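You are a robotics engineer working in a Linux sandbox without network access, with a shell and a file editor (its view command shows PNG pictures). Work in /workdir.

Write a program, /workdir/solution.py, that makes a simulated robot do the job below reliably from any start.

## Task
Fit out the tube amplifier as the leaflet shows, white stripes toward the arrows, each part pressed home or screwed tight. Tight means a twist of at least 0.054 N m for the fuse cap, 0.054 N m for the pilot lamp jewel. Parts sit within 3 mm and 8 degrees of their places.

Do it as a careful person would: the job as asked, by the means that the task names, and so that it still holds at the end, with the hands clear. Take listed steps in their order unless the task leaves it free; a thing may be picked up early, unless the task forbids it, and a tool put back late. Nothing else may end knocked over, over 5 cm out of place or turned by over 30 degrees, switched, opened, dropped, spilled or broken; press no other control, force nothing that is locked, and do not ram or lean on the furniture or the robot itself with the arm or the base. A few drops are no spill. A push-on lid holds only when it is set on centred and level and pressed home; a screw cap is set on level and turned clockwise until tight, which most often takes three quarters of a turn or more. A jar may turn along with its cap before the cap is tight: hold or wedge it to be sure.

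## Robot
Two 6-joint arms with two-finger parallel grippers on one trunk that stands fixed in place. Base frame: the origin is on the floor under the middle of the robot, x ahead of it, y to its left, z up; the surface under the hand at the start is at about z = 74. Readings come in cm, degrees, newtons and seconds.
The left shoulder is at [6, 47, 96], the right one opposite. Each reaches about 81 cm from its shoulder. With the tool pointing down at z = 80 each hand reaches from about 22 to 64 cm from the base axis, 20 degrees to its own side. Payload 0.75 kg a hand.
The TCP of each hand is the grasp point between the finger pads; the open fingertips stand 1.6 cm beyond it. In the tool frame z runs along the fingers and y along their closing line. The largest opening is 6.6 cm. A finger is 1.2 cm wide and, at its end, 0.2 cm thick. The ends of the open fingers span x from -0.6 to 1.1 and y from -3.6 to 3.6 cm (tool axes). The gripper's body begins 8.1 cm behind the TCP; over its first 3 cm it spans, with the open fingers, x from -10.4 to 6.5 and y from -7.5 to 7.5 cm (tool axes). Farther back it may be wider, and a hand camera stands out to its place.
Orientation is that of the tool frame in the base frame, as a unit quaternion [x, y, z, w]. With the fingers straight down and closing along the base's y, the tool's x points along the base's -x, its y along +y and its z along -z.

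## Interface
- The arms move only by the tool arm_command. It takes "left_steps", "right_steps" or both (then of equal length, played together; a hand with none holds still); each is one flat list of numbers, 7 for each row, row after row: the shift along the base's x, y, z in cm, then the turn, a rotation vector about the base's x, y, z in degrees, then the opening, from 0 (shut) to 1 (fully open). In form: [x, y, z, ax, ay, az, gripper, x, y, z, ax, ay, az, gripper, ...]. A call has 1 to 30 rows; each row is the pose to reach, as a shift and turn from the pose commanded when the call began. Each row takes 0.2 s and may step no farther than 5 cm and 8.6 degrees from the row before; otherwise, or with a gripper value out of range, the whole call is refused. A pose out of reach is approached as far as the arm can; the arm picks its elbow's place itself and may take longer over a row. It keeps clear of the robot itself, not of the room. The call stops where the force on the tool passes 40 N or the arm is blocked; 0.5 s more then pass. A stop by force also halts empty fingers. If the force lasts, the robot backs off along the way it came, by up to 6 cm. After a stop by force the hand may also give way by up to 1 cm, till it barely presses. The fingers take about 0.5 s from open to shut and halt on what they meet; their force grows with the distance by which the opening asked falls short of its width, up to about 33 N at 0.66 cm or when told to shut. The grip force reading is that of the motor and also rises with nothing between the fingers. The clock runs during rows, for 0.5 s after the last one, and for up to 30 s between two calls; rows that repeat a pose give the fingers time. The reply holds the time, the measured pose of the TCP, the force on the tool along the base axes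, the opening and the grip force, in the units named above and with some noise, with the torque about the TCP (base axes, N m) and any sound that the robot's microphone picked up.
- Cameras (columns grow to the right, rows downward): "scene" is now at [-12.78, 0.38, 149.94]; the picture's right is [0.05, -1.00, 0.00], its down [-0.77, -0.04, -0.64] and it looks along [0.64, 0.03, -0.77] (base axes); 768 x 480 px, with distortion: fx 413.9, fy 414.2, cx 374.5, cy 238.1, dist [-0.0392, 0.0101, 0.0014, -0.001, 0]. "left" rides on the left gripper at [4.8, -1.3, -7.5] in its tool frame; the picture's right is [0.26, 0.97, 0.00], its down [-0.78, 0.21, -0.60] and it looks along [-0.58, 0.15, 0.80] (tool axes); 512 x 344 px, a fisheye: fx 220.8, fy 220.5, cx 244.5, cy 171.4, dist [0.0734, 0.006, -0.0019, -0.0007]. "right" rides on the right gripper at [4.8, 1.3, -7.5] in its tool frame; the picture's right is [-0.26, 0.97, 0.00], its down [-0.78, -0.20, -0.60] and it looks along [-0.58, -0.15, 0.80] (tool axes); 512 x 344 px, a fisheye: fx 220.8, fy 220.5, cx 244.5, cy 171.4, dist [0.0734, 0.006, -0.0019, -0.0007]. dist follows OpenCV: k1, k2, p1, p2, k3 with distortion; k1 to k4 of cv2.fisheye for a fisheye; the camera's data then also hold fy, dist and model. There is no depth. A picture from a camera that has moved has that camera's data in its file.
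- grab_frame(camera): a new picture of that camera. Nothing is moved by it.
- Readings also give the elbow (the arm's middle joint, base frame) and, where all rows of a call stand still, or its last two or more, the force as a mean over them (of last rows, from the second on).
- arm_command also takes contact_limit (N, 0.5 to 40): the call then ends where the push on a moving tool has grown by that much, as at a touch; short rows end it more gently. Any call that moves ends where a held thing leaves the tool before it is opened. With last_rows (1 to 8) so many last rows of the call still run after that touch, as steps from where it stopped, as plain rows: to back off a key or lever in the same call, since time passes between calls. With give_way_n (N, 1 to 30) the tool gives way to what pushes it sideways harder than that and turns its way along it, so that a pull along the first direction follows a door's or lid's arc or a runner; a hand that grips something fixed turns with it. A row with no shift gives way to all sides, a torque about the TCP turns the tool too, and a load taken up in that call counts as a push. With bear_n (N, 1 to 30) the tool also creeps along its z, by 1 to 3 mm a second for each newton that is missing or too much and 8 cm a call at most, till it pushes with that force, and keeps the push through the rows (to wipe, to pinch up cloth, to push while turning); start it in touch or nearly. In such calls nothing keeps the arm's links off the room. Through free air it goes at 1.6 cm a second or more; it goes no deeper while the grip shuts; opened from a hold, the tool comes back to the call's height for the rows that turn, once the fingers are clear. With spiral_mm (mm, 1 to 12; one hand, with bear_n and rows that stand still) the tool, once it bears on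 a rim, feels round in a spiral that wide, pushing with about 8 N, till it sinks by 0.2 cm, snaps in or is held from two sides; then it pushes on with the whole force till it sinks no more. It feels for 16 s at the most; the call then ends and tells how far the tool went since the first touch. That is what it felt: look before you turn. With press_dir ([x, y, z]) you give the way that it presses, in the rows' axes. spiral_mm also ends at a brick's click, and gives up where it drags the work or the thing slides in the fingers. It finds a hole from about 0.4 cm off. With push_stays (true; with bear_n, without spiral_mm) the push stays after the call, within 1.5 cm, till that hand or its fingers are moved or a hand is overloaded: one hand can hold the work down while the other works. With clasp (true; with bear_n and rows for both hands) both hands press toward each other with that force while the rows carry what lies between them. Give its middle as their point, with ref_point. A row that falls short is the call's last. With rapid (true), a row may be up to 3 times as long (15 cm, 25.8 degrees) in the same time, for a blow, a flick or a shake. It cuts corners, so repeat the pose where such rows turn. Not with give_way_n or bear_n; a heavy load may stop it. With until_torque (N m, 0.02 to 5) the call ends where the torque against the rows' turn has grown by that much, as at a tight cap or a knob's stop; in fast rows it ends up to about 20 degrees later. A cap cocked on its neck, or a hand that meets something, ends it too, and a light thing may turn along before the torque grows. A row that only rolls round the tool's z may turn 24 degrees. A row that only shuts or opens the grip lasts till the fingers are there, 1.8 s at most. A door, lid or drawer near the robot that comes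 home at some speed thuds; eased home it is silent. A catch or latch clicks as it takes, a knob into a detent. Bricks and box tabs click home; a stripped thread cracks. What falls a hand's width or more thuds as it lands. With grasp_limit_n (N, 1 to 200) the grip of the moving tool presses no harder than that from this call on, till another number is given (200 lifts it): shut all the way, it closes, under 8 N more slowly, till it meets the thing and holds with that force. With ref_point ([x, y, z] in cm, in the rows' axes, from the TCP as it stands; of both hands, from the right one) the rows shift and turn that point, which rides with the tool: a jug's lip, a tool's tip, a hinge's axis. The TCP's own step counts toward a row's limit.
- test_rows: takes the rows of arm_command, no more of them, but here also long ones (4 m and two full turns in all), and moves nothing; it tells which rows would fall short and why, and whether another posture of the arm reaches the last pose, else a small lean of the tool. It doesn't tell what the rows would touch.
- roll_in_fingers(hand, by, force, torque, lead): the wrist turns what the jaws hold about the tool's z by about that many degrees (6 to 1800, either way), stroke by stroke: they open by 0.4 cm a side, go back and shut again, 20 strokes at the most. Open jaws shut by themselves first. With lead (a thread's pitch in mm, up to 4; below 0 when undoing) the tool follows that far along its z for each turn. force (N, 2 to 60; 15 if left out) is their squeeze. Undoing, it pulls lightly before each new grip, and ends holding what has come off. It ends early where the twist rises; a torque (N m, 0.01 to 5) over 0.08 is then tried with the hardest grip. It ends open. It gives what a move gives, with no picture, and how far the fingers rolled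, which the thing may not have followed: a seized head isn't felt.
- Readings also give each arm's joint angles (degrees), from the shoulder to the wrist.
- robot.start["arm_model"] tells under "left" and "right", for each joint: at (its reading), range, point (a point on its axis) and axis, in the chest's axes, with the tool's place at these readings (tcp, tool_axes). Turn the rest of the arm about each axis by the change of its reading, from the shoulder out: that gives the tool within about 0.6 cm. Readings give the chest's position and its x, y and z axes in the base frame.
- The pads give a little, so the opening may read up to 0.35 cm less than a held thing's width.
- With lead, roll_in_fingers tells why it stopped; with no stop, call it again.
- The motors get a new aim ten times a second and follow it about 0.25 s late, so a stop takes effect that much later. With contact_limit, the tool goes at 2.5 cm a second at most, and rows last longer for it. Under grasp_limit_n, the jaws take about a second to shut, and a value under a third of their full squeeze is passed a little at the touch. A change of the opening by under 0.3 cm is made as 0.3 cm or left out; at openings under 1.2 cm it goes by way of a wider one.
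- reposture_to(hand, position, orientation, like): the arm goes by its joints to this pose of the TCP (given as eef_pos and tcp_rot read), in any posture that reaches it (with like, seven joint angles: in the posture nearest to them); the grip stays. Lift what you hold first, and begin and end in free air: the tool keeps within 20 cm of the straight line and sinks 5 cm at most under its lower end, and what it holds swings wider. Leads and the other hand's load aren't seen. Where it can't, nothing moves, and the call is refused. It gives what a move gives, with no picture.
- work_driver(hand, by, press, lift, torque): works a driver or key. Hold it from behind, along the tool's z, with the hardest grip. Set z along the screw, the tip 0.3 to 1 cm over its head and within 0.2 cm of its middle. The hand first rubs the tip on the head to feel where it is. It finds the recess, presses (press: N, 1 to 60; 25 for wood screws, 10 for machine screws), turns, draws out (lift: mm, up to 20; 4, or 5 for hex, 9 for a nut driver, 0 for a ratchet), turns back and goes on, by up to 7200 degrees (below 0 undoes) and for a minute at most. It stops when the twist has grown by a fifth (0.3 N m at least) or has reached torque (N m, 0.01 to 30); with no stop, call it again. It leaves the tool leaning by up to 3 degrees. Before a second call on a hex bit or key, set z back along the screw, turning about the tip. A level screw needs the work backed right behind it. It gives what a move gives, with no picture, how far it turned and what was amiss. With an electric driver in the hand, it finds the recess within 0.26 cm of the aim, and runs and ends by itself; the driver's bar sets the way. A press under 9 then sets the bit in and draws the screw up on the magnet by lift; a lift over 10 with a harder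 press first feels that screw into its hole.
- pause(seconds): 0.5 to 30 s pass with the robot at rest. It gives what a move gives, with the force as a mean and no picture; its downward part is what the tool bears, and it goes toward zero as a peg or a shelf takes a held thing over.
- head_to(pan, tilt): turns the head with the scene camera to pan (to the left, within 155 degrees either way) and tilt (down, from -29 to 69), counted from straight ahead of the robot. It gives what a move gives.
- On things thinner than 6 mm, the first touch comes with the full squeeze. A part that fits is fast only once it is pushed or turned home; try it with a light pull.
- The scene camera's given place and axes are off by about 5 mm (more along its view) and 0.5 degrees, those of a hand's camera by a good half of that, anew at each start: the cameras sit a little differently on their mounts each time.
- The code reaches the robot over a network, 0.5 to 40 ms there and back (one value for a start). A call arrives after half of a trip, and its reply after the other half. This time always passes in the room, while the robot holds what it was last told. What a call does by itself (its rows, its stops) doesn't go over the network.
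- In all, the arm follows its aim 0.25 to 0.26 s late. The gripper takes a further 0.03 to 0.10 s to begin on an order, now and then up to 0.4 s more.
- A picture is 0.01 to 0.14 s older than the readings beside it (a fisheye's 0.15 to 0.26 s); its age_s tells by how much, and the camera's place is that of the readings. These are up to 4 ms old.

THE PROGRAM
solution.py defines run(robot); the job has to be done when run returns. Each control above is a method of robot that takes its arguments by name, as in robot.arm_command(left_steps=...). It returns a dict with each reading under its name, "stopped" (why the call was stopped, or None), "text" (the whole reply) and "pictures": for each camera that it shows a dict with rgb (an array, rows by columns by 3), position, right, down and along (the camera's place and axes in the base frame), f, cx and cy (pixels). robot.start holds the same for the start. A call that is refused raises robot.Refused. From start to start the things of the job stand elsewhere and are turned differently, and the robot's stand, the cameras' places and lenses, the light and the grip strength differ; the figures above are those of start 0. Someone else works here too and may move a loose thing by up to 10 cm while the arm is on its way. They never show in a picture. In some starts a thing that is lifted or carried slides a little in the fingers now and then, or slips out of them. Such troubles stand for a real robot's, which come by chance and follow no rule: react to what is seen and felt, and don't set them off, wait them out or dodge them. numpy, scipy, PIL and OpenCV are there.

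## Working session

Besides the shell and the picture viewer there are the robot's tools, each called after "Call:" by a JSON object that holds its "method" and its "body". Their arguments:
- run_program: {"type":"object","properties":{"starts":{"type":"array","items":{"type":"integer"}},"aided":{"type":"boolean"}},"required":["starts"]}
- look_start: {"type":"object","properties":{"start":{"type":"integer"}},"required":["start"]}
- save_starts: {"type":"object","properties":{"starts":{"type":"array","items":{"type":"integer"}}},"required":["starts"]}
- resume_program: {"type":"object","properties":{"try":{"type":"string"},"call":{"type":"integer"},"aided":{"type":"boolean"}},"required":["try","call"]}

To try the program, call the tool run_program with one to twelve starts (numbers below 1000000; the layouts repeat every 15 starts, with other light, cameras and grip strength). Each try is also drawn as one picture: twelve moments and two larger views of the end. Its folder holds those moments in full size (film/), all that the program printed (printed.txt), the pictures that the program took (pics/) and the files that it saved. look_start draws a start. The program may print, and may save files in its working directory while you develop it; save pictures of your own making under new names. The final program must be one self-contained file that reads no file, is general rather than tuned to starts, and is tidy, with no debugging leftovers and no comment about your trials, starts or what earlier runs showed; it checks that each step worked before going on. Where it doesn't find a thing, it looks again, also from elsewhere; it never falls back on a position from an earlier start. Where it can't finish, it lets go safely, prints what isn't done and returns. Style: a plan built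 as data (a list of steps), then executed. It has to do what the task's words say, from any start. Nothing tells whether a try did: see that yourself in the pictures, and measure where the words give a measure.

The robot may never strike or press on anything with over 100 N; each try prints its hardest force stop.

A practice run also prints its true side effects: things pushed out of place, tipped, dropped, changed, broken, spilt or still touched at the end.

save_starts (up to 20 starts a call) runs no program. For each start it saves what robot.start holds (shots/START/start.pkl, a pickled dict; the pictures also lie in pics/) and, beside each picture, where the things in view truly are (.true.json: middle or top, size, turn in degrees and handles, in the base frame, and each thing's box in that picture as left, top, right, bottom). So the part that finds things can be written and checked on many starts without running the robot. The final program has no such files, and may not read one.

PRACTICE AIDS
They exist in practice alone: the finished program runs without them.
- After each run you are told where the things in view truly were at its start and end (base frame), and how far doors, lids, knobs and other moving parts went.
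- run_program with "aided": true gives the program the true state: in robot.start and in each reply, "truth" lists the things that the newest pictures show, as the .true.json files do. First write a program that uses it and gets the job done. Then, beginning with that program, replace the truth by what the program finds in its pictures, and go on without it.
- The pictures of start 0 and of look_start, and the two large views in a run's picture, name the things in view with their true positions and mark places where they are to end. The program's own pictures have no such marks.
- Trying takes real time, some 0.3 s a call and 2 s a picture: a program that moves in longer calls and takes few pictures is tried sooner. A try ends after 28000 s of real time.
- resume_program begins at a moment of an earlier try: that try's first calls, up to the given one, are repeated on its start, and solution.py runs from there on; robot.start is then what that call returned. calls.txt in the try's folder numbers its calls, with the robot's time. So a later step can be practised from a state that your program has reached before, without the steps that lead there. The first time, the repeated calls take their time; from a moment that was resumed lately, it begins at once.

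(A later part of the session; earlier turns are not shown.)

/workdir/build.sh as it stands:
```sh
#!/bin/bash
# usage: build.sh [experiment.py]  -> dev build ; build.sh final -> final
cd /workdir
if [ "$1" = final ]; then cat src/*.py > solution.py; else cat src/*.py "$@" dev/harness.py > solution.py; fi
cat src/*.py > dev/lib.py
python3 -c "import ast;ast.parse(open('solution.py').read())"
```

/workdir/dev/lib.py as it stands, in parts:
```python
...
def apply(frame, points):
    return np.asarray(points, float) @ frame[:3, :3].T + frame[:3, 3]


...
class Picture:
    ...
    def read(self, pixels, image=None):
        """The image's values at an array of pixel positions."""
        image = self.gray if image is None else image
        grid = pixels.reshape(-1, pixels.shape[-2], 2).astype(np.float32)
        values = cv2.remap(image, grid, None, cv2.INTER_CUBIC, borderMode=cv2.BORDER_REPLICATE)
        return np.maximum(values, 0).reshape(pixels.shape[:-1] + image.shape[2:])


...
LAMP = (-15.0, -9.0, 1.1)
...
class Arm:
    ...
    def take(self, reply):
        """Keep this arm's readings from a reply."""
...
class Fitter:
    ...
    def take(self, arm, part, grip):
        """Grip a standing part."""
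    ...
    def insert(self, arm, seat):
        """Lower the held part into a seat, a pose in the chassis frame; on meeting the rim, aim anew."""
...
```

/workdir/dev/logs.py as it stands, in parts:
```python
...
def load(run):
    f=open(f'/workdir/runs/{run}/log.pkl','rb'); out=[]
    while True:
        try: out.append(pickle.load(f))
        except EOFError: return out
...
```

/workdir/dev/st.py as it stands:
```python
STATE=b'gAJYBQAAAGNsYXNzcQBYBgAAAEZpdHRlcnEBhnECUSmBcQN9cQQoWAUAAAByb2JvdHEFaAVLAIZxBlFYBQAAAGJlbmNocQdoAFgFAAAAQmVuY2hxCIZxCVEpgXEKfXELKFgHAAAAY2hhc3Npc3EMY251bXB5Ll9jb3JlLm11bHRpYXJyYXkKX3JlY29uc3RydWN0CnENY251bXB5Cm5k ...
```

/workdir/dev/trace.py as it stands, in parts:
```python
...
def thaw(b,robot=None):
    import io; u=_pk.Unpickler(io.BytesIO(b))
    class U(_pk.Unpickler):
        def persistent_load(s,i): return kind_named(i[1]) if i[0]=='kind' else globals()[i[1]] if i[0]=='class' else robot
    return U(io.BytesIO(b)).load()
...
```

```bash
cd /workdir; cat > dev/state.py <<'E'
import sys,pickle,base64; sys.path.insert(0,'/workdir/dev')
from logs import load
L=load(sys.argv[1]); off=sum(1 for l in open(f'/workdir/runs/{sys.argv[1]}/calls.txt') if l.strip())-max(n for n,nm,k,r in L if not nm.startswith('note'))
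S=[(n+off,r) for n,nm,k,r in L if nm=='note:snap']
if len(sys.argv)<3: print('offset',off,[(n,r[0]) for n,r in S])
else: open('/workdir/dev/st.py','w').write('STATE=%r\n'%base64.b64encode([r for n,r in S if n==int(sys.argv[2])][-1][1]))
E
python3 dev/state.py 024_start53; tail -12 runs/024_start53/printed.txt | cut -c1-200
```

```text
offset 237 [(355, 'cap end'), (356, ('fit', 'jewel', (-15.0, -9.0, 1.1))), (376, ('fasten', 'left')), (502, 'jewel end')]
[234]    see [-15.02  -9.02   0.43] yaw 87.1 tilt [-0.1 -0.1] 0.58 False
[240] roll 9 0 -53.3 pad [-0.   -0.01  1.23] M [0.29, 0.28, 0.18] F [ 3.9 -3.8 -0.9] open 2.10 gf 7.3 
[241] roll 9 1 -54.0 pad [ 0.25 -0.17  1.2 ] M [0.31, 0.22, 0.14] F [ 11.8 -12.   -1.5] open 2.13 gf 8.6 
[242] roll 9 2 -54.1 pad [-0.02 -0.27  1.22] M [0.21, 0.3, 0.14] F [  9.3 -11.1  -3.7] open 2.13 gf 9.5 
[246]    see [-15.    -9.02   0.35] yaw 87.1 tilt [ 0.  -0.1] 0.41 False
[253] roll 10 0 -53.3 pad [0.02 0.   1.2 ] M [0.27, 0.24, 0.18] F [ 3.2 -3.1  0. ] open 2.10 gf 8.4 
[254] roll 10 1 -53.8 pad [ 0.25 -0.17  1.2 ] M [0.29, 0.2, 0.14] F [ 9.4 -9.3 -0.7] open 2.13 gf 8.9 
[255] roll 10 2 -54.2 pad [ 0.01 -0.25  1.21] M [0.28, 0.34, 0.2] F [ 10.8 -12.7  -2.1] open 2.13 gf 9.6 
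[259]    see [-15.02  -9.02   0.43] yaw 87.1 tilt [-0.1 -0.1] 0.59 False
[268]  END 
[]
real time 533, cpu 6, calls 268
```

```bash
cd /workdir; python3 dev/state.py 024_start53 502; ./build.sh dev/trace.py dev/st.py dev/e17.py
```

```text
(no output)
```

Call:
{"method": "resume_program", "body": {"try": "024_start53", "call": 502, "aided": true}}

```text
start 53: the program ran to its end; ended at 1333 s after 350 calls; force stops 1, the hardest at 40 N; side effects: none; picture: runs/026_start53/film.png
truly, at the start (base frame, cm): amplifier chassis middle [48.9, 0.3, 80.1], turned -88.0 degrees; power tube middle [70.0, 39.1, 80.2], turned -77.0 degrees; power tube middle [69.1, 32.8, 80.2], turned -132.0 degrees; power tube middle [68.3, 26.5, 80.2], turned -97.0 degrees; power tube middle [64.0, 39.9, 80.2], turned -42.0 degrees; rectifier tube middle [62.0, -31.6, 81.0], turned -88.0 degrees; plug-in capacitor middle [58.9, -25.6, 79.2], turned -33.0 degrees; plug-in capacitor middle [64.7, -37.2, 79.2], turned -113.0 degrees; preamp tube middle [63.2, 33.6, 78.3], turned -117.0 degrees; tube shield middle [43.3, 22.1, 77.1], turned -66.0 degrees; control knob middle [38.0, -23.3, 75.0], turned -96.0 degrees; preamp tube middle [62.4, 27.2, 78.3], turned -57.0 degrees; tube shield middle [40.4, 27.5, 77.1], turned -88.0 degrees; control knob middle [43.6, -22.8, 75.0], turned -122.0 degrees; preamp tube middle [56.8, 28.0, 78.3], turned -87.0 degrees; tube shield middle [31.9, 30.4, 77.1], turned -95.0 degrees
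truly, at the end (base frame, cm): amplifier chassis middle [48.9, 0.3, 80.1], turned -88.0 degrees; power tube middle [70.0, 39.1, 80.2], turned -77.0 degrees; power tube middle [69.1, 32.8, 80.2], turned -132.0 degrees; power tube middle [68.3, 26.5, 80.2], turned -97.0 degrees; power tube middle [64.0, 39.9, 80.2], turned -42.0 degrees; rectifier tube middle [62.0, -31.6, 81.0], turned -89.0 degrees; plug-in capacitor middle [59.0, -25.5, 79.2], turned -34.0 degrees; plug-in capacitor middle [64.7, -37.2, 79.2], turned -114.0 degrees; preamp tube middle [63.2, 33.6, 78.3], turned -117.0 degrees; tube shield middle [43.3, 22.1, 77.1], turned -66.0 degrees; control knob middle [38.0, -23.3, 75.0], turned -96.0 degrees; preamp tube middle [62.4, 27.2, 78.3], turned -57.0 degrees; tube shield middle [40.4, 27.5, 77.1], turned -88.0 degrees; control knob middle [43.6, -22.8, 75.0], turned -122.0 degrees; preamp tube middle [56.8, 28.0, 78.3], turned -87.0 degrees; tube shield middle [31.9, 30.4, 77.1], turned -95.0 degrees
 0.017 pad [-0.21  0.18  2.71] M [0.12, -0.08, 0.09] F [ -7.3 -11.    3. ] open 1.99 gf 8.1 
[193]    see [ 5.8  -4.41  1.17] yaw 87.1 tilt [0. 0.] 0.48 True
[206] fuse cap 15 0.00: -50.2 twist 0.030 sd 0.017 pad [0.05 0.03 3.01] M [0.11, -0.1, 0.11] F [ -5.7 -11.3   5.5] open 1.99 gf 15.3 
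[209]    see [ 5.81 -4.41  1.16] yaw 87.1 tilt [0.1 0.1] 0.48 True
   [213] stops so far: 1, the hardest at 40 N | stopped in row 5 (right hand): the torque grew by the amount asked; the commanded pose is now the measured one
[221] fuse cap 15 0.04: -21.0 twist -0.066 sd 0.014 pad [0.08 0.05 3.01] M [0.09, -0.05, -0.02] F [-1.4 -1.1 -0.1] open 1.96 gf 14.0 
[224]    see [ 5.79 -4.4   1.17] yaw 87.1 tilt [-0.1  0.1] 0.54 True
[239] fuse cap 20 0.00: -48.6 twist 0.098 sd 0.048 pad [-0.78  0.51  2.95] M [0.22, -0.04, 0.17] F [ -9.7 -10.   -1. ] open 1.71 gf 19.1 
[242]    see [ 5.8  -4.4   1.16] yaw 87.1 tilt [0.  0.1] 0.57 True
   [249] stops so far: 1, the hardest at 40 N | stopped in row 6 (right hand): the torque grew by the amount asked; the commanded pose is now the measured one
[257] fuse cap 20 0.08: -28.8 twist 0.002 sd 0.046 pad [-0.14  0.07  3.07] M [-0.31, 0.12, -0.12] F [2.8 5.7 1.8] open 1.99 gf 18.4 
[260]    see [ 5.79 -4.4   1.16] yaw 87.1 tilt [-0.   0.1] 0.50 True
[275] fuse cap 26 0.00: -48.8 twist 0.097 sd 0.038 pad [-0.8   0.51  2.93] M [0.23, -0.05, 0.18] F [ -9.9 -10.   -2. ] open 1.71 gf 24.2 
[278]    see [ 5.81 -4.41  1.16] yaw 87.1 tilt [0.1 0.1] 0.49 True
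   [285] stops so far: 1, the hardest at 40 N | stopped in row 5 (right hand): the torque grew by the amount asked; the commanded pose is now the measured one
[293] fuse cap 200 0.12: -20.1 twist -0.132 sd 0.033 pad [-0.27  0.07  2.89] M [-0.17, 0.09, -0.26] F [2.1 5.6 2.9] open 1.93 gf 33.1 
[296]    see [ 5.8  -4.4   1.17] yaw 87.1 tilt [-0.1  0.1] 0.53 True
[311] fuse cap 200 0.00: -49.0 twist 0.114 sd 0.029 pad [-0.63  0.43  3.  ] M [0.18, -0.13, 0.25] F [ -9.4 -11.4  -1.2] open 1.85 gf 33.0 
[314]    see [ 5.81 -4.41  1.16] yaw 87.1 tilt [0.1 0. ] 0.51 True
[327] fuse cap 200 0.00: -49.5 twist 0.085 sd 0.028 pad [-0.22  0.17  3.19] M [-0.02, 0.07, 0.04] F [-3.6 -5.7  0.9] open 1.96 gf 32.9 
[330]    see [ 5.81 -4.41  1.15] yaw 87.1 tilt [0.1 0. ] 0.46 True
[345] fuse cap 10 0.00: -49.3 twist 0.103 sd 0.019 pad [-0.01  0.08  3.28] M [0.14, -0.12, 0.21] F [ -8.1 -12.2  -0.6] open 2.03 gf 8.6 
[348]    see [ 5.8  -4.4   1.15] yaw 87.1 tilt [0.  0.1] 0.52 True
real time 398, cpu 4, calls 350
```

```bash
cd /workdir; cut -c1-210 runs/026_start53/printed.txt | head -50
```

```text
[14] jewel 10 0.00: -68.0 twist -0.056 sd 0.021 pad [0.17 0.01 1.76] M [0.41, 0.23, -0.02] F [0.8 0.8 0.6] open 2.13 gf 9.9 
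[17]    see [-14.99  -9.01   0.45] yaw 87.1 tilt [ 0.  -0.1] 0.64 False
[31] jewel 15 0.00: -67.4 twist 0.064 sd 0.016 pad [0.21 0.01 1.3 ] M [0.01, -0.08, 0.05] F [ 2.4 -0.4 -0.7] open 2.13 gf 14.6 
[34]    see [-15.01  -9.02   0.5 ] yaw 87.1 tilt [-0.  -0.1] 0.62 False
   [41] stopped in row 4 (left hand): the torque grew by the amount asked; the commanded pose is now the measured one
[49] jewel 15 0.04: -13.5 twist 0.002 sd 0.021 pad [-0.02 -0.07  1.88] M [0.06, 0.1, 0.01] F [ 0.4 -0.8  0.9] open 2.06 gf 13.2 
[52]    see [-14.99  -9.03   0.49] yaw 87.1 tilt [ 0.1 -0.2] 0.52 False
[65] jewel 20 0.00: -67.2 twist 0.071 sd 0.015 pad [-0.24 -0.05  1.68] M [-0.27, -0.24, 0.04] F [-10.8   9.3  -1.6] open 2.10 gf 19.3 
[68]    see [-15.01  -9.01   0.45] yaw 87.1 tilt [-0.  -0.1] 0.59 False
   [74] stopped in row 3 (left hand): the torque grew by the amount asked; the commanded pose is now the measured one
[82] jewel 20 0.08: -11.6 twist -0.010 sd 0.033 pad [0.03 0.12 1.39] M [0.07, 0.14, 0.01] F [ 2.8 -1.7  0. ] open 2.06 gf 18.1 
[85]    see [-14.99  -9.04   0.49] yaw 87.1 tilt [ 0.1 -0.2] 0.51 False
   [92] stopped in row 14 (left hand): the held thing left the tool; the commanded pose is now the measured one
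[100] jewel 26 0.00: -69.2 twist -0.002 sd 0.018 pad [-1.03 -0.99  2.03] M [0.08, 0.09, -0.01] F [ 2.4 -2.7  0.9] open 0.00 gf 0.0 
[103]    see [-15.01  -9.01   0.44] yaw 87.1 tilt [-0. -0.] 0.75 True
   [109] stopped in row 4 (left hand): the torque grew by the amount asked; the commanded pose is now the measured one
[117] jewel 200 0.12: -15.4 twist 0.041 sd 0.034 pad [-0.04 -0.01  1.16] M [0.01, 0.02, 0.11] F [ 0.8 -2.7 -0.3] open 2.06 gf 33.2 
[120]    see [-14.99  -9.02   0.5 ] yaw 87.1 tilt [ 0.1 -0.1] 0.50 False
[133] jewel 200 0.00: -67.2 twist 0.083 sd 0.032 pad [-1.   -0.17  1.12] M [-0.15, -0.35, 0.04] F [-16.1   8.9   0.5] open 1.75 gf 32.8 
[136]    see [-15.01  -9.01   0.46] yaw 87.1 tilt [-0.1 -0.1] 0.65 False
   [143] stops so far: 1, the hardest at 40 N | stopped (left hand): the force on the tool passed its limit at 40 N (the readings are from after the stop); the commanded pose is now the measured one
[150] jewel 200 0.00: -68.2 twist -0.057 sd 0.034 pad [-1.3  -0.17  1.59] M [-0.17, -0.18, -0.09] F [-4.3  3.1  3.1] open 1.15 gf 32.8 
   [151] stops so far: 1, the hardest at 40 N | stopped in row 2 (left hand): the held thing left the tool; the commanded pose is now the measured one
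[153]    see [-15.02  -9.02   0.41] yaw 87.1 tilt [-0.1 -0.1] 0.59 False
[166] jewel 10 0.00: -68.0 twist 0.031 sd 0.026 pad [0.1  0.02 1.37] M [0.29, 0.29, 0.06] F [ 1.7 -1.6 -2.5] open 2.13 gf 10.8 
[169]    see [-15.03  -9.03   0.51] yaw 87.1 tilt [-0.1 -0.1] 0.61 False
[190] fuse cap 10 0.00: -49.9 twist 0.036 sd 0.017 pad [-0.21  0.18  2.71] M [0.12, -0.08, 0.09] F [ -7.3 -11.    3. ] open 1.99 gf 8.1 
[193]    see [ 5.8  -4.41  1.17] yaw 87.1 tilt [0. 0.] 0.48 True
[206] fuse cap 15 0.00: -50.2 twist 0.030 sd 0.017 pad [0.05 0.03 3.01] M [0.11, -0.1, 0.11] F [ -5.7 -11.3   5.5] open 1.99 gf 15.3 
[209]    see [ 5.81 -4.41  1.16] yaw 87.1 tilt [0.1 0.1] 0.48 True
   [213] stops so far: 1, the hardest at 40 N | stopped in row 5 (right hand): the torque grew by the amount asked; the commanded pose is now the measured one
[221] fuse cap 15 0.04: -21.0 twist -0.066 sd 0.014 pad [0.08 0.05 3.01] M [0.09, -0.05, -0.02] F [-1.4 -1.1 -0.1] open 1.96 gf 14.0 
[224]    see [ 5.79 -4.4   1.17] yaw 87.1 tilt [-0.1  0.1] 0.54 True
[239] fuse cap 20 0.00: -48.6 twist 0.098 sd 0.048 pad [-0.78  0.51  2.95] M [0.22, -0.04, 0.17] F [ -9.7 -10.   -1. ] open 1.71 gf 19.1 
[242]    see [ 5.8  -4.4   1.16] yaw 87.1 tilt [0.  0.1] 0.57 True
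   [249] stops so far: 1, the hardest at 40 N | stopped in row 6 (right hand): the torque grew by the amount asked; the commanded pose is now the measured one
[257] fuse cap 20 0.08: -28.8 twist 0.002 sd 0.046 pad [-0.14  0.07  3.07] M [-0.31, 0.12, -0.12] F [2.8 5.7 1.8] open 1.99 gf 18.4 
[260]    see [ 5.79 -4.4   1.16] yaw 87.1 tilt [-0.   0.1] 0.50 True
[275] fuse cap 26 0.00: -48.8 twist 0.097 sd 0.038 pad [-0.8   0.51  2.93] M [0.23, -0.05, 0.18] F [ -9.9 -10.   -2. ] open 1.71 gf 24.2 
[278]    see [ 5.81 -4.41  1.16] yaw 87.1 tilt [0.1 0.1] 0.49 True
   [285] stops so far: 1, the hardest at 40 N | stopped in row 5 (right hand): the torque grew by the amount asked; the commanded pose is now the measured one
[293] fuse cap 200 0.12: -20.1 twist -0.132 sd 0.033 pad [-0.27  0.07  2.89] M [-0.17, 0.09, -0.26] F [2.1 5.6 2.9] open 1.93 gf 33.1 
[296]    see [ 5.8  -4.4   1.17] yaw 87.1 tilt [-0.1  0.1] 0.53 True
[311] fuse cap 200 0.00: -49.0 twist 0.114 sd 0.029 pad [-0.63  0.43  3.  ] M [0.18, -0.13, 0.25] F [ -9.4 -11.4  -1.2] open 1.85 gf 33.0 
[314]    see [ 5.81 -4.41  1.16] yaw 87.1 tilt [0.1 0. ] 0.51 True
[327] fuse cap 200 0.00: -49.5 twist 0.085 sd 0.028 pad [-0.22  0.17  3.19] M [-0.02, 0.07, 0.04] F [-3.6 -5.7  0.9] open 1.96 gf 32.9 
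[330]    see [ 5.81 -4.41  1.15] yaw 87.1 tilt [0.1 0. ] 0.46 True
[345] fuse cap 10 0.00: -49.3 twist 0.103 sd 0.019 pad [-0.01  0.08  3.28] M [0.14, -0.12, 0.21] F [ -8.1 -12.2  -0.6] open 2.03 gf 8.6 
[348]    see [ 5.8  -4.4   1.15] yaw 87.1 tilt [0.  0.1] 0.52 True
real time 398, cpu 4, calls 350
```

```bash
cd /workdir; cat > dev/t21.py <<'E'
from logs import *
import base64
exec(open('/workdir/dev/trace.py').read().split('F=None')[0]); exec(open('/workdir/dev/st.py').read())
F=thaw(base64.b64decode(STATE)); a=F.arms[0]
L=load('026_start53'); seat=apply(F.bench.chassis,[*LAMP[:2],0])
for n,nm,kw,r in L:
    if nm=='arm_command' and n<70:
        a.take(r); st=np.array(kw['left_steps']).reshape(-1,7)
        print(n,len(st),st[-1],{k:v for k,v in kw.items() if 'steps' not in k},'pad',apply(a.tool,[.08,0,1])-seat,'F',a.force,a.opening)
E
cd dev; python3 t21.py
```

```text
1 4 [0.   0.   0.   0.   0.   0.   0.44] {} pad [-0.02  0.14  1.01] F [-0.7  1.1 -2.1] 2.9
2 3 [-0.12 -0.47  0.85 -0.76 -0.72 -0.51  0.44] {} pad [-0.23 -0.09  1.11] F [ 10.2 -11.3  -4.7] 2.9
3 3 [ 0.18  0.05  0.13 -0.23 -0.21  0.2   0.44] {} pad [-0.23 -0.09  1.15] F [ 0.7 -1.3 -6.6] 2.9
4 3 [ 0.22  0.1   0.09 -0.2  -0.19  0.27  0.44] {} pad [ 0.01 -0.06  1.33] F [ 5.2 -7.2 -5.4] 2.9
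5 4 [0. 0. 0. 0. 0. 0. 0.] {'grasp_limit_n': 10} pad [-0.01 -0.05  1.36] F [ 3.7 -6.2  0.3] 2.1
6 14 [  0.02  -0.2   -0.34   9.89  -0.65 -67.81   0.  ] {} pad [ 0.18 -0.    1.75] F [ 2.6 -3.   3.2] 2.13
15 2 [ 0.23 -0.05  0.95  1.24 -0.38  0.34  0.  ] {} pad [0.15 0.01 2.21] F [-6.6  8.6 -6.1] 2.06
16 4 [0.   0.   0.   0.   0.   0.   0.44] {} pad [ 0.28 -0.05  2.41] F [-0.7  1.  -2.5] 2.94
18 14 [-0.29  0.12 -0.34 -8.5   0.49 67.6   0.44] {} pad [ 0.   -0.15  2.07] F [-4.5  5.3 -4.3] 2.94
19 3 [ 0.01 -0.01  0.17  0.22  0.18  0.03  0.44] {} pad [ 0.01 -0.16  2.17] F [-5.6  5.3 -4.8] 2.94
20 3 [-0.06  0.17 -0.85 -0.95 -0.73 -0.05  0.44] {} pad [ 0.21 -0.23  1.64] F [ 7.9 -9.4 -0.6] 2.94
21 3 [-0.23  0.22 -0.4   0.06  0.11 -0.05  0.44] {} pad [-0.04  0.04  1.16] F [  9.  -10.2  -1.5] 2.94
22 4 [0. 0. 0. 0. 0. 0. 0.] {'grasp_limit_n': 15} pad [-0.02  0.05  1.13] F [-1.   1.  -3.2] 2.03
23 14 [  0.34  -0.44   0.47   8.03  -0.93 -67.85   0.  ] {} pad [0.22 0.01 1.29] F [ 2.4 -1.7 -0.2] 2.13
32 2 [ 0.28 -0.07  0.49  1.45 -0.36  0.58  0.  ] {} pad [0.18 0.02 1.68] F [-10.   10.9 -10.5] 2.13
33 4 [0.   0.   0.   0.   0.   0.   0.44] {} pad [0.36 0.01 1.81] F [-4.3  5.1 -4.9] 2.9
35 14 [-0.34  0.13  0.12 -8.67  0.34 67.36  0.44] {} pad [-0.06 -0.16  1.98] F [-3.7  3.2 -4.5] 2.9
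36 3 [0.08 0.04 0.19 0.19 0.18 0.44 0.44] {} pad [-0.03 -0.21  2.13] F [-5.9  5.5 -5.1] 2.9
37 3 [-0.01  0.21 -0.82 -0.88 -0.71 -0.25  0.44] {} pad [ 0.22 -0.08  1.57] F [ 6.8 -8.4 -1.4] 2.9
38 3 [-0.46 -0.15 -0.34 -0.06 -0.01 -0.56  0.44] {} pad [-0.1  -0.14  1.23] F [  9.3 -10.   -1.8] 2.9
39 3 [ 0.11  0.11  0.    0.02 -0.01 -0.    0.44] {} pad [-0.11 -0.14  1.23] F [ 4.9 -5.8 -1.3] 2.9
40 4 [0. 0. 0. 0. 0. 0. 0.] {'grasp_limit_n': 15} pad [-0.06 -0.15  1.24] F [ 7.3 -8.5 -0.5] 2.06
41 14 [  0.34  -0.27   0.36   8.14  -0.91 -67.53   0.  ] {'until_torque': 0.04} pad [-0.02 -0.07  1.88] F [ 1.7 -0.5  1.1] 2.1
50 2 [ 0.35 -0.37  1.25 -1.25 -1.18  0.15  0.  ] {} pad [-0.02 -0.06  1.91] F [-3.9  5.  -9.5] 2.06
51 4 [0.   0.   0.   0.   0.   0.   0.44] {} pad [ 0.   -0.1   1.98] F [-4.   3.2 -6.6] 2.87
53 5 [-0.07  0.1  -0.47 -3.06 -0.83 13.33  0.44] {} pad [ 0.29 -0.27  1.97] F [ 7.3 -8.3 -2.2] 2.9
54 3 [-0.2   0.18 -0.55 -0.25 -0.14  0.03  0.44] {} pad [ 0.14 -0.1   1.52] F [ 10.  -10.1  -1.1] 2.87
55 3 [-0.14  0.13 -0.25  0.08  0.04 -0.57  0.44] {} pad [-0.05  0.08  1.21] F [ 11.7 -10.4  -3. ] 2.87
56 4 [0. 0. 0. 0. 0. 0. 0.] {'grasp_limit_n': 20} pad [-0.02  0.08  1.22] F [ 8.4 -8.   0.1] 2.06
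57 14 [  0.39  -0.37   0.23   7.33  -0.97 -67.4    0.  ] {} pad [-0.24 -0.04  1.68] F [-12.9  12.2  -4.3] 2.1
66 2 [-0.15 -0.    0.81 -0.78  1.06  1.    0.  ] {} pad [-0.27 -0.04  1.73] F [ -7.5   7.8 -12.9] 2.1
67 4 [0.   0.   0.   0.   0.   0.   0.44] {} pad [-0.23 -0.2   1.94] F [-4.7  3.6 -6.5] 2.9
69 14 [ 0.09  0.06 -0.2  -5.87  0.38 66.99  0.44] {} pad [ 0.3  -0.15  1.71] F [ 11.7 -11.1  -3.3] 2.9
```

```bash
cd /workdir; cat dev/ds.py dev/t8.py dev/t10.py dev/t11.py; ls dev/*.pkl
```

```text
from logs import *
def stripe_data(runs,kinds):
    out=[]
    for r in runs:
        R=Run(r); last=None
        for n,(kn,frame,res,oth) in R.notes('stripe'):
            k=KINDS[kn]
            if k not in kinds: continue
            t=R.truth(n,k,frame[:3,3])
            if not t or t['tilt']>8: continue
            if last is None or last[0]!=n: last=(n,R.pic(n))
            out.append(NS(run=r,n=n,kind=k,frame=frame,others=[NS(kind=KINDS[a],frame=b) for a,b in oth],pic=last[1],yaw=rad(t['yaw']),inhand=frame[2,3]>77))
    return out
def unroll(d,z0=0.4,z1=2.5,rows=42):
    radius=d.kind.stripe[0]; eye=apply(inverse(d.frame),d.pic.pose[:3,3]); aside=rad(np.arange(-84,85)); b=np.arctan2(eye[1],eye[0])
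    an,h=np.meshgrid(b+aside,np.linspace(z1,z0,rows)); pts=apply(d.frame,np.stack([radius*np.cos(an),radius*np.sin(an),h],-1))
    d.true=np.degrees(wrap(d.yaw-yaw_of(d.frame)-np.pi/2-b)); d.elev=np.degrees(np.arctan2(eye[2]-1.4,np.hypot(*eye[:2])-radius)); d.dist=norm(eye-[0,0,1.4])
    return d.pic.read(d.pic.project(pts),d.pic.rgb), d.pic.inside(d.pic.project(pts))&~hidden_by(d.pic,pts,d.others)
if __name__=='__main__':
    D=stripe_data(['022_start45','022_start49','022_start55'],[PREAMP]); ims=[];lab=[]
    for d in D: d.im,d.seen=unroll(d)
    G=[d for d in D if abs(d.true)<60 and d.seen[20,int(d.true)+84]]; print(len(D),len(G))
    rng=np.random.default_rng(0); G=[d for d in G if d.inhand][:12]+sorted(rng.choice([d for d in G if not d.inhand],48,replace=False),key=lambda d:d.elev)
    for d in G:
        im=np.clip(d.im[...,::-1]*1.2,0,255).astype(np.uint8); im=cv2.resize(im,None,fx=1.4,fy=2); im=cv2.copyMakeBorder(im,16,6,2,2,0)
        x=int((d.true+84.5)*1.4+2); cv2.line(im,(x,100),(x,106),(0,255,0),2); ims.append(im); lab.append('%s %d e%d d%d'%(d.run[-2:],d.n,d.elev,d.dist))
    mont(ims,6,'v/a.png',labels=lab)
from ds import *
import pickle
from scipy.optimize import minimize
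from scipy.ndimage import uniform_filter1d
RUNS=['022_start45','022_start49','022_start55','022_start54']
def feats(d,tau=0.035):
    k=d.kind; radius,low,high,w=k.stripe
    if k is PREAMP: low,high=0.95,2.05
    im,seen=unroll(d,low,high,12); L=np.log(im+12); aside=rad(np.arange(-84,85))
    eye=apply(inverse(d.frame),d.pic.pose[:3,3]); seen&=aside**2<np.arccos(radius/np.hypot(*eye[:2]))**2
    half=round(np.degrees(0.225/radius)); n=len(aside); P=2*half
    L=np.pad(uniform_filter1d(L,max(1,half//3),axis=1),((0,0),(P,P),(0,0)),mode='edge'); S=np.pad(seen,((0,0),(P,P)))
    at=lambda s,A=L: A[:,P+round(s*half):][:,:n]
    ok=at(-1.4,S)&at(1.4,S)&at(0,S); cnt=ok.sum(0); W=ok/np.maximum(cnt,1)
    sat=lambda x,t=tau:(lambda q:q/(q+t*t))((x**2).sum(-1)); mean=lambda x:(x*W).sum(0)
    c=((at(-.55)+at(0)+at(.55))/3*W[...,None]).sum(0)
    el,er=mean(sat(at(-.6)-at(-1.4),.08)),mean(sat(at(.6)-at(1.4),.08))
    ih=mean(sat(at(-.55)-at(0),.05)+sat(at(.55)-at(0),.05))/2
    iv=mean(sum(sat(at(s)-c,.08) for s in(-.55,0,.55)))/3
    ol,orr=mean(sat(at(-1.4)-c,.12)),mean(sat(at(1.4)-c,.12))
    rl,rr=[((at(s*.55)-at(s*1.4))*W[...,None]).sum(0) for s in(-1,1)]
    br=lambda x:np.tanh(x.mean(-1)/.2); ch=lambda x:np.tanh((x[...,2]-x[...,0])/.1)
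    f=dict(emin=np.minimum(el,er),emax=np.maximum(el,er),ih=ih,iv=iv,omin=np.minimum(ol,orr),omax=np.maximum(ol,orr),brmin=np.minimum(br(rl),br(rr)),brmax=np.maximum(br(rl),br(rr)),chmin=np.minimum(ch(rl),ch(rr)),chmax=np.maximum(ch(rl),ch(rr)),
           cos=np.cos(aside),one=np.ones(n))
    return f,cnt>=5
def train(D,names,show=True):
    X=np.array([np.stack([d.f[k] for k in names],-1) for d in D]); V=np.array([d.ok for d in D]); a=np.arange(-84,85)
    T=np.array([abs(a-d.true)<=4 for d in D]); 
    def scores(w): return np.where(V,X@w,0)
    def loss(w):
        s=scores(w); E=np.exp(np.clip(s,-30,30)); Z=E.sum(1)+191
        return -np.mean(np.log(0.01/360+(((E*T).sum(1)+9-T.sum(1))/9/Z)))+2e-4*w@w
    r=minimize(loss,np.zeros(len(names))); s=scores(r.x); best=s.argmax(1); top=s.max(1); err=a[best]-np.array([d.true for d in D]); good=abs(err)<8
    vis=(T&V).sum(1)>=7
    if show: print('loss %.3f'%r.fun,dict(zip(names,r.x.round(1).tolist())),'\n  visible',vis.sum(),'top1',(good&vis).sum(),'true top pct',np.percentile(top[good],[10,25,50,75]),'false tops',np.sort(top[~good])[-6:],'err %.1f sd %.1f'%(err[good].mean(),err[good].std()))
    return r.x
if __name__=='__main__':
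    D=stripe_data(RUNS,[PREAMP,POWER,RECTIFIER,CAPACITOR])
    for d in D: d.f,d.ok=feats(d); d.pic=None; d.kind=d.kind.name; d.others=None
    pickle.dump(D,open('/tmp/D.pkl','wb'))
    for sel in (['preamp tube'],['power tube','rectifier','capacitor']):
        E=[d for d in D if d.kind in sel]; print(sel,len(E))
        train(E,list(D[0].f)); train(E,['emin','emax','ih','iv','brmin','one']); train(E,['omin','omax','iv','one']); train(E,['emin','emax','iv','ih','one'])
    print('all'); train(D,list(D[0].f))
from t8 import *
from scipy.ndimage import gaussian_filter
def feats2(d,radius,low,high,width,tau,ky=1.0):
    k=d.kind; k.stripe=(radius,)+k.stripe[1:]
    im,seen=unroll(d,low,high,12); L=np.log(im+12); aside=rad(np.arange(-84,85))
    eye=apply(inverse(d.frame),d.pic.pose[:3,3]); seen&=aside**2<np.arccos(radius/np.hypot(*eye[:2]))**2
    half=round(np.degrees(width/2/radius)); n=len(aside); P=2*half
    gx=gaussian_filter(L,(0.8,half/8,0),order=(0,1,0),mode='nearest')*half; gy=gaussian_filter(L,(0.8,half/8,0),order=(1,0,0),mode='nearest')*11/(high-low)*width/2
    ex,ey=(gx**2).sum(-1),(gy**2).sum(-1)
    pad=lambda A,m='edge':np.pad(A,((0,0),(P,P))+((0,0),)*(A.ndim-2),mode=m)
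    at=lambda s,A: A[:,P+round(s*half):][:,:n]
    S=pad(seen,'constant'); ok=at(-1.3,S)&at(1.3,S)&at(0,S); cnt=ok.sum(0); W=ok/np.maximum(cnt,1); mean=lambda x:(x*W).sum(0)
    X=pad(ex/(ex+ky*ey+tau**2)); A=pad((ex+ey)/(ex+ey+tau**2)); G=pad(np.log(np.sqrt(ex)+tau/2)); L=pad(L)
    el,er=mean(at(-1,X)),mean(at(1,X))
    pl,pr=[mean(np.clip(at(s,G)-(at(s*.55,G)+at(s*1.45,G))/2,-1,1)) for s in(-1,1)]
    c=((at(-.55,L)+at(0,L)+at(.55,L))/3*W[...,None]).sum(0); sat=lambda x,t:(lambda q:q/(q+t*t))((x**2).sum(-1))
    rl,rr=[((at(s*.55,L)-at(s*1.4,L))*W[...,None]).sum(0) for s in(-1,1)]; br=lambda x:np.tanh(x.mean(-1)/.2)
    f=dict(emin=np.minimum(el,er),emax=np.maximum(el,er),esum=el+er,pmin=np.minimum(pl,pr),pmax=np.maximum(pl,pr),psum=pl+pr,inner=mean(at(0,A)+at(.4,A)+at(-.4,A))/3,outer=mean(at(1.5,X)+at(-1.5,X))/2,
      iv=mean(sum(sat(at(s,L)-c,.08) for s in(-.55,0,.55)))/3,brmin=np.minimum(br(rl),br(rr)),brsum=br(rl)+br(rr),cos=np.cos(aside),one=np.ones(n))
    ends=[pad(np.log(unroll(d,z,z+.06,2)[0].mean(0,keepdims=True)+12)) for z in(0.55,2.4)]
    for nm,e in zip(('bot','top'),ends): f[nm]=sum(sat(at(s,e)[0]-c,.1) for s in(-.5,0,.5))/3
    mg=lambda x:np.tanh((x@[.5,-1,.5])/.03); bl=lambda x:np.tanh((x@[-1,0,1])/.1)
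    f['mg']=mg(rl)+mg(rr); f['mgmin']=np.minimum(mg(rl),mg(rr)); f['bl']=bl(rl)+bl(rr)
    med=np.median(L[S],axis=0) if S.any() else 0*c[0]; f['mgabs']=mg(c-med); f['brabs']=br(c-med)
    return f,cnt>=5
if __name__=='__main__':
  D=stripe_data(RUNS,[PREAMP]); D=[d for d in D if d.n not in (800,752) or d.run[-2:]!='55']
  for d in D: d.f,d.ok=feats2(d,1.09,.95,2.05,.41,.09); d.pic=None; d.kind=None; d.others=None
  pickle.dump(D,open('/tmp/D2.pkl','wb'))
  train(D,list(D[0].f))
  for names in (['esum','inner','iv','one'],['esum','inner','iv','mg','one'],['esum','inner','psum','iv','bot','top','one'],['esum','inner','psum','iv','mgabs','one'],['esum','inner','psum','iv','bot','mg','one'],['esum','inner','bot','mg','one']): train(D,names)
from t8 import *
from scipy.ndimage import maximum_filter1d,gaussian_filter1d
D=[d for d in pickle.load(open('/tmp/D2.pkl','rb')) if not d.inhand]
for d in D: d.f['ends']=d.f['bot']+d.f['top']
G={}
for d in D: G.setdefault((d.run,tuple((d.frame[:2,3]/2.5).round()),round(np.degrees(d.yaw)/4)),[]).append(d)
G=[g for g in G.values() if len(g)>=10]; print([len(g) for g in G])
rng=np.random.default_rng(0)
for names in (['esum','inner','iv','one'],['esum','inner','iv','ends','one'],['esum','inner','psum','iv','ends','one'],['esum','inner','psum','iv','ends','mg','cos','one']):
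  w=train(D,names)
  for d in D:
    s=np.where(d.ok,np.stack([d.f[k] for k in names],-1)@w,0); d.s=np.roll(np.r_[s,np.zeros(191)],-round(d.true)-84)
  for floor,lead in ((-1,5),(-2,5),(-2,7),(-2,9),(-4,7)):
    res=[]
    for g in G:
      for k in range(60):
        tot=np.zeros(360)
        for i,d in enumerate(rng.permutation(g)):
            tot+=gaussian_filter1d(np.maximum(maximum_filter1d(d.s,5,mode='wrap'),floor),1.5,mode='wrap'); b=tot.argmax(); rest=np.roll(tot,-b)[12:-12].max()
            if tot[b]-rest>lead: break
        res.append((i+1,(b+180)%360-180,tot[b]-rest>lead))
    res=np.array(res); ok=res[:,2]>0; print('   ',floor,lead,'views',np.percentile(res[:,0],[25,50,75,90]),'decided',ok.mean().round(2),'wrong',(abs(res[ok,1])>7).mean().round(3),'sd',res[ok&(abs(res[:,1])<8),1].std().round(1))
dev/ba.pkl
dev/ba2.pkl
dev/benches.pkl
dev/cal.pkl
dev/lamp.pkl
dev/shape.pkl
```

```bash
cd /workdir/dev; time python3 ds.py; time python3 t10.py; time python3 t11.py
```

```text
503 210
loss 4.700 {'emin': 0.7, 'emax': 2.3, 'esum': 3.0, 'pmin': 2.3, 'pmax': -0.4, 'psum': 2.0, 'inner': -7.0, 'outer': -2.3, 'iv': -7.1, 'brmin': -1.7, 'brsum': 1.9, 'cos': -4.2, 'one': -0.4, 'bot': 4.6, 'top': 3.1, 'mg': 3.0, 'mgmin': -2.7, 'bl': 0.1, 'mgabs': 1.0, 'brabs': 0.1} 
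  visible 219 top1 193 true top pct [2.56 4.04 5.99 8.12] false tops [5.59 5.77 5.91 5.93 5.97 7.27] err -0.0 sd 2.6
loss 4.947 {'esum': 9.4, 'inner': -11.3, 'iv': -2.7, 'one': -1.3} 
  visible 219 top1 177 true top pct [2.12 3.62 4.93 6.7 ] false tops [5.59 5.65 5.69 5.75 6.32 7.05] err -0.2 sd 2.3
loss 4.898 {'esum': 8.8, 'inner': -10.8, 'iv': -3.9, 'mg': 1.1, 'one': -0.5} 
  visible 219 top1 179 true top pct [2.29 3.61 4.85 7.21] false tops [5.5  6.12 6.18 7.22 7.4  7.45] err -0.2 sd 2.3
loss 4.843 {'esum': 5.6, 'inner': -9.2, 'psum': 2.2, 'iv': -5.0, 'bot': 3.9, 'top': 3.5, 'one': -3.6} 
  visible 219 top1 183 true top pct [2.3  3.91 5.53 7.67] false tops [5.66 5.91 6.27 6.39 6.47 8.84] err 0.1 sd 2.4
loss 4.861 {'esum': 6.0, 'inner': -8.5, 'psum': 2.3, 'iv': -4.9, 'mgabs': 1.5, 'one': 0.9} 
  visible 219 top1 180 true top pct [1.75 4.07 5.5  7.65] false tops [5.9  5.91 6.16 6.47 7.13 8.29] err -0.0 sd 2.2
loss 4.803 {'esum': 5.2, 'inner': -8.4, 'psum': 2.6, 'iv': -6.3, 'bot': 4.8, 'mg': 1.4, 'one': -1.5} 
  visible 219 top1 183 true top pct [2.36 3.96 5.73 7.8 ] false tops [5.58 5.9  5.99 6.05 6.58 7.43] err -0.1 sd 2.3
loss 4.871 {'esum': 8.3, 'inner': -14.4, 'bot': 4.5, 'mg': 1.1, 'one': -3.2} 
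  visible 219 top1 178 true top pct [2.48 3.8  5.35 7.06] false tops [5.43 5.47 5.64 6.08 6.38 6.55] err -0.2 sd 2.3
[49, 36, 30, 16, 92, 40, 42, 72, 29]
loss 4.880 {'esum': 9.4, 'inner': -10.2, 'iv': -2.8, 'one': -1.7} 
  visible 207 top1 165 true top pct [2.61 3.84 5.13 6.71] false tops [5.78 5.98 6.02 6.02 6.45 7.26] err -0.2 sd 2.2
    -1 5 views [ 4.  5.  8. 11.] decided 1.0 wrong 0.039 sd 1.4
    -2 5 views [ 3.  5.  8. 11.] decided 1.0 wrong 0.033 sd 1.4
    -2 7 views [ 4.  7. 10. 14.] decided 1.0 wrong 0.017 sd 1.3
    -2 9 views [ 6.  9. 13. 17.] decided 1.0 wrong 0.009 sd 1.3
    -4 7 views [ 5.   7.  10.  14.1] decided 1.0 wrong 0.015 sd 1.4
loss 4.772 {'esum': 8.0, 'inner': -10.3, 'iv': -4.7, 'ends': 5.0, 'one': -6.6} 
  visible 207 top1 176 true top pct [2.55 4.04 5.52 7.05] false tops [5.54 5.54 5.57 6.09 6.49 6.94] err -0.1 sd 2.4
    -1 5 views [ 3.  4.  7. 10.] decided 1.0 wrong 0.026 sd 1.4
    -2 5 views [ 3.  4.  7. 10.] decided 1.0 wrong 0.024 sd 1.5
    -2 7 views [ 4.  6.  9. 13.] decided 1.0 wrong 0.006 sd 1.5
    -2 9 views [ 5.  7. 11. 14.] decided 1.0 wrong 0.0 sd 1.3
    -4 7 views [ 4.  6.  9. 12.] decided 1.0 wrong 0.0 sd 1.5
loss 4.743 {'esum': 5.7, 'inner': -8.0, 'psum': 2.3, 'iv': -5.7, 'ends': 4.6, 'one': -5.1} 
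  visible 207 top1 176 true top pct [2.91 4.18 5.93 7.91] false tops [5.89 6.05 6.12 6.44 6.78 9.42] err 0.1 sd 2.3
    -1 5 views [ 3.  4.  7. 10.] decided 1.0 wrong 0.03 sd 1.6
    -2 5 views [ 3.  5.  7. 10.] decided 1.0 wrong 0.015 sd 1.6
    -2 7 views [ 3.  5.  9. 12.] decided 1.0 wrong 0.002 sd 1.5
    -2 9 views [ 5.  7. 11. 14.] decided 1.0 wrong 0.0 sd 1.4
    -4 7 views [ 4.   5.5  8.  11. ] decided 1.0 wrong 0.004 sd 1.5
loss 4.684 {'esum': 5.0, 'inner': -7.8, 'psum': 2.7, 'iv': -6.9, 'ends': 4.6, 'mg': 1.3, 'cos': -1.0, 'one': -3.5} 
  visible 207 top1 182 true top pct [2.62 4.29 5.91 7.83] false tops [5.78 6.06 6.27 6.39 6.59 7.28] err -0.0 sd 2.5
    -1 5 views [ 2.  4.  7. 10.] decided 1.0 wrong 0.035 sd 1.6
    -2 5 views [ 2.  4.  7. 10.] decided 1.0 wrong 0.037 sd 1.6
    -2 7 views [ 3.  5.  8. 11.] decided 1.0 wrong 0.009 sd 1.5
    -2 9 views [ 4.  6. 10. 14.] decided 1.0 wrong 0.002 sd 1.4
    -4 7 views [ 3.  5.  8. 13.] decided 1.0 wrong 0.013 sd 1.5
real	0m14.317s
user	0m13.123s
sys	0m1.183s

real	0m14.534s
user	0m14.236s
sys	0m0.459s

real	0m3.460s
user	0m3.529s
sys	0m0.082s
```

View /workdir/start0/pics/000_scene.png

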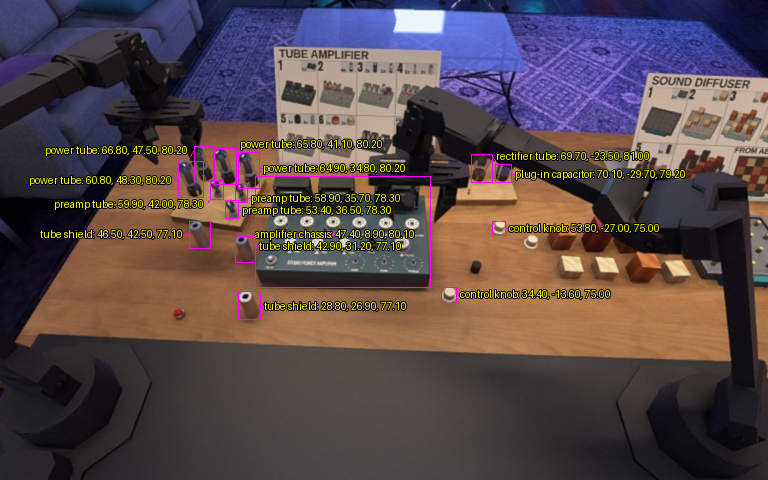

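View /workdir/dev/v/a.png

```text
The path /workdir/dev/v/a.png does not exist. Please provide a valid path.
```

```bash
cd /workdir; cat dev/mont.py; ls -lt v | head -3
```

```text
import cv2,numpy as np
def mont(ims,cols,out,scale=1,labels=None):
    ims=[cv2.resize(i,None,fx=scale,fy=scale,interpolation=cv2.INTER_CUBIC) if scale!=1 else i.copy() for i in ims]
    h=max(i.shape[0] for i in ims); w=max(i.shape[1] for i in ims)
    rows=(len(ims)+cols-1)//cols
    o=np.zeros((rows*h,cols*w,3),np.uint8)
    for k,i in enumerate(ims):
        if i.ndim==2: i=cv2.cvtColor(i,cv2.COLOR_GRAY2BGR)
        o[k//cols*h:k//cols*h+i.shape[0],k%cols*w:k%cols*w+i.shape[1]]=i
        if labels: cv2.putText(o,str(labels[k]),(k%cols*w+3,k//cols*h+14),0,0.45,(0,255,255),1,cv2.LINE_AA)
    cv2.imwrite(out,o)
total 12824
-rw-r--r-- 1 agent agent  894730 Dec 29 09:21 a.png
-rw-r--r-- 1 agent agent 1441330 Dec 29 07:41 b.png
```

View /workdir/v/a.png

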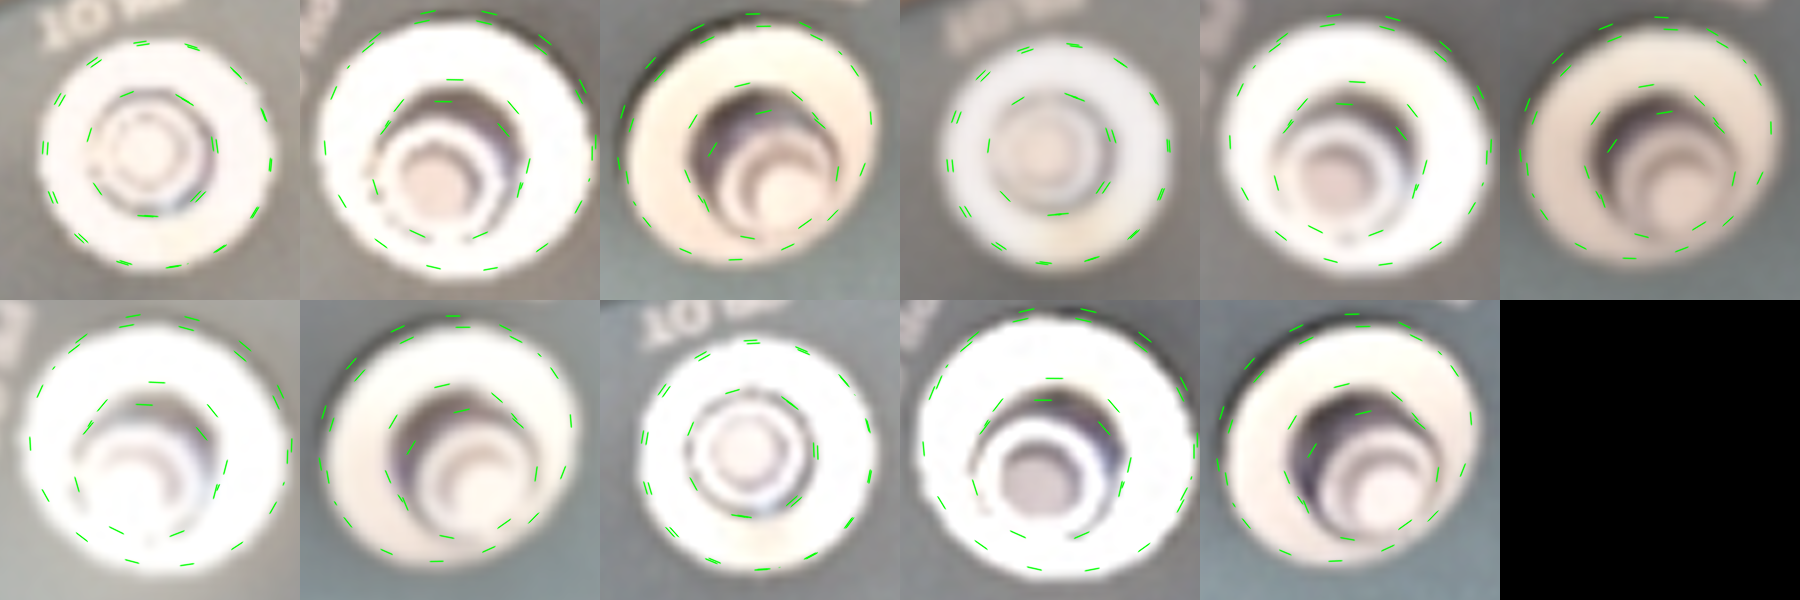

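```bash
cd /workdir; python3 dev/ds.py
```

```text
503 210
```

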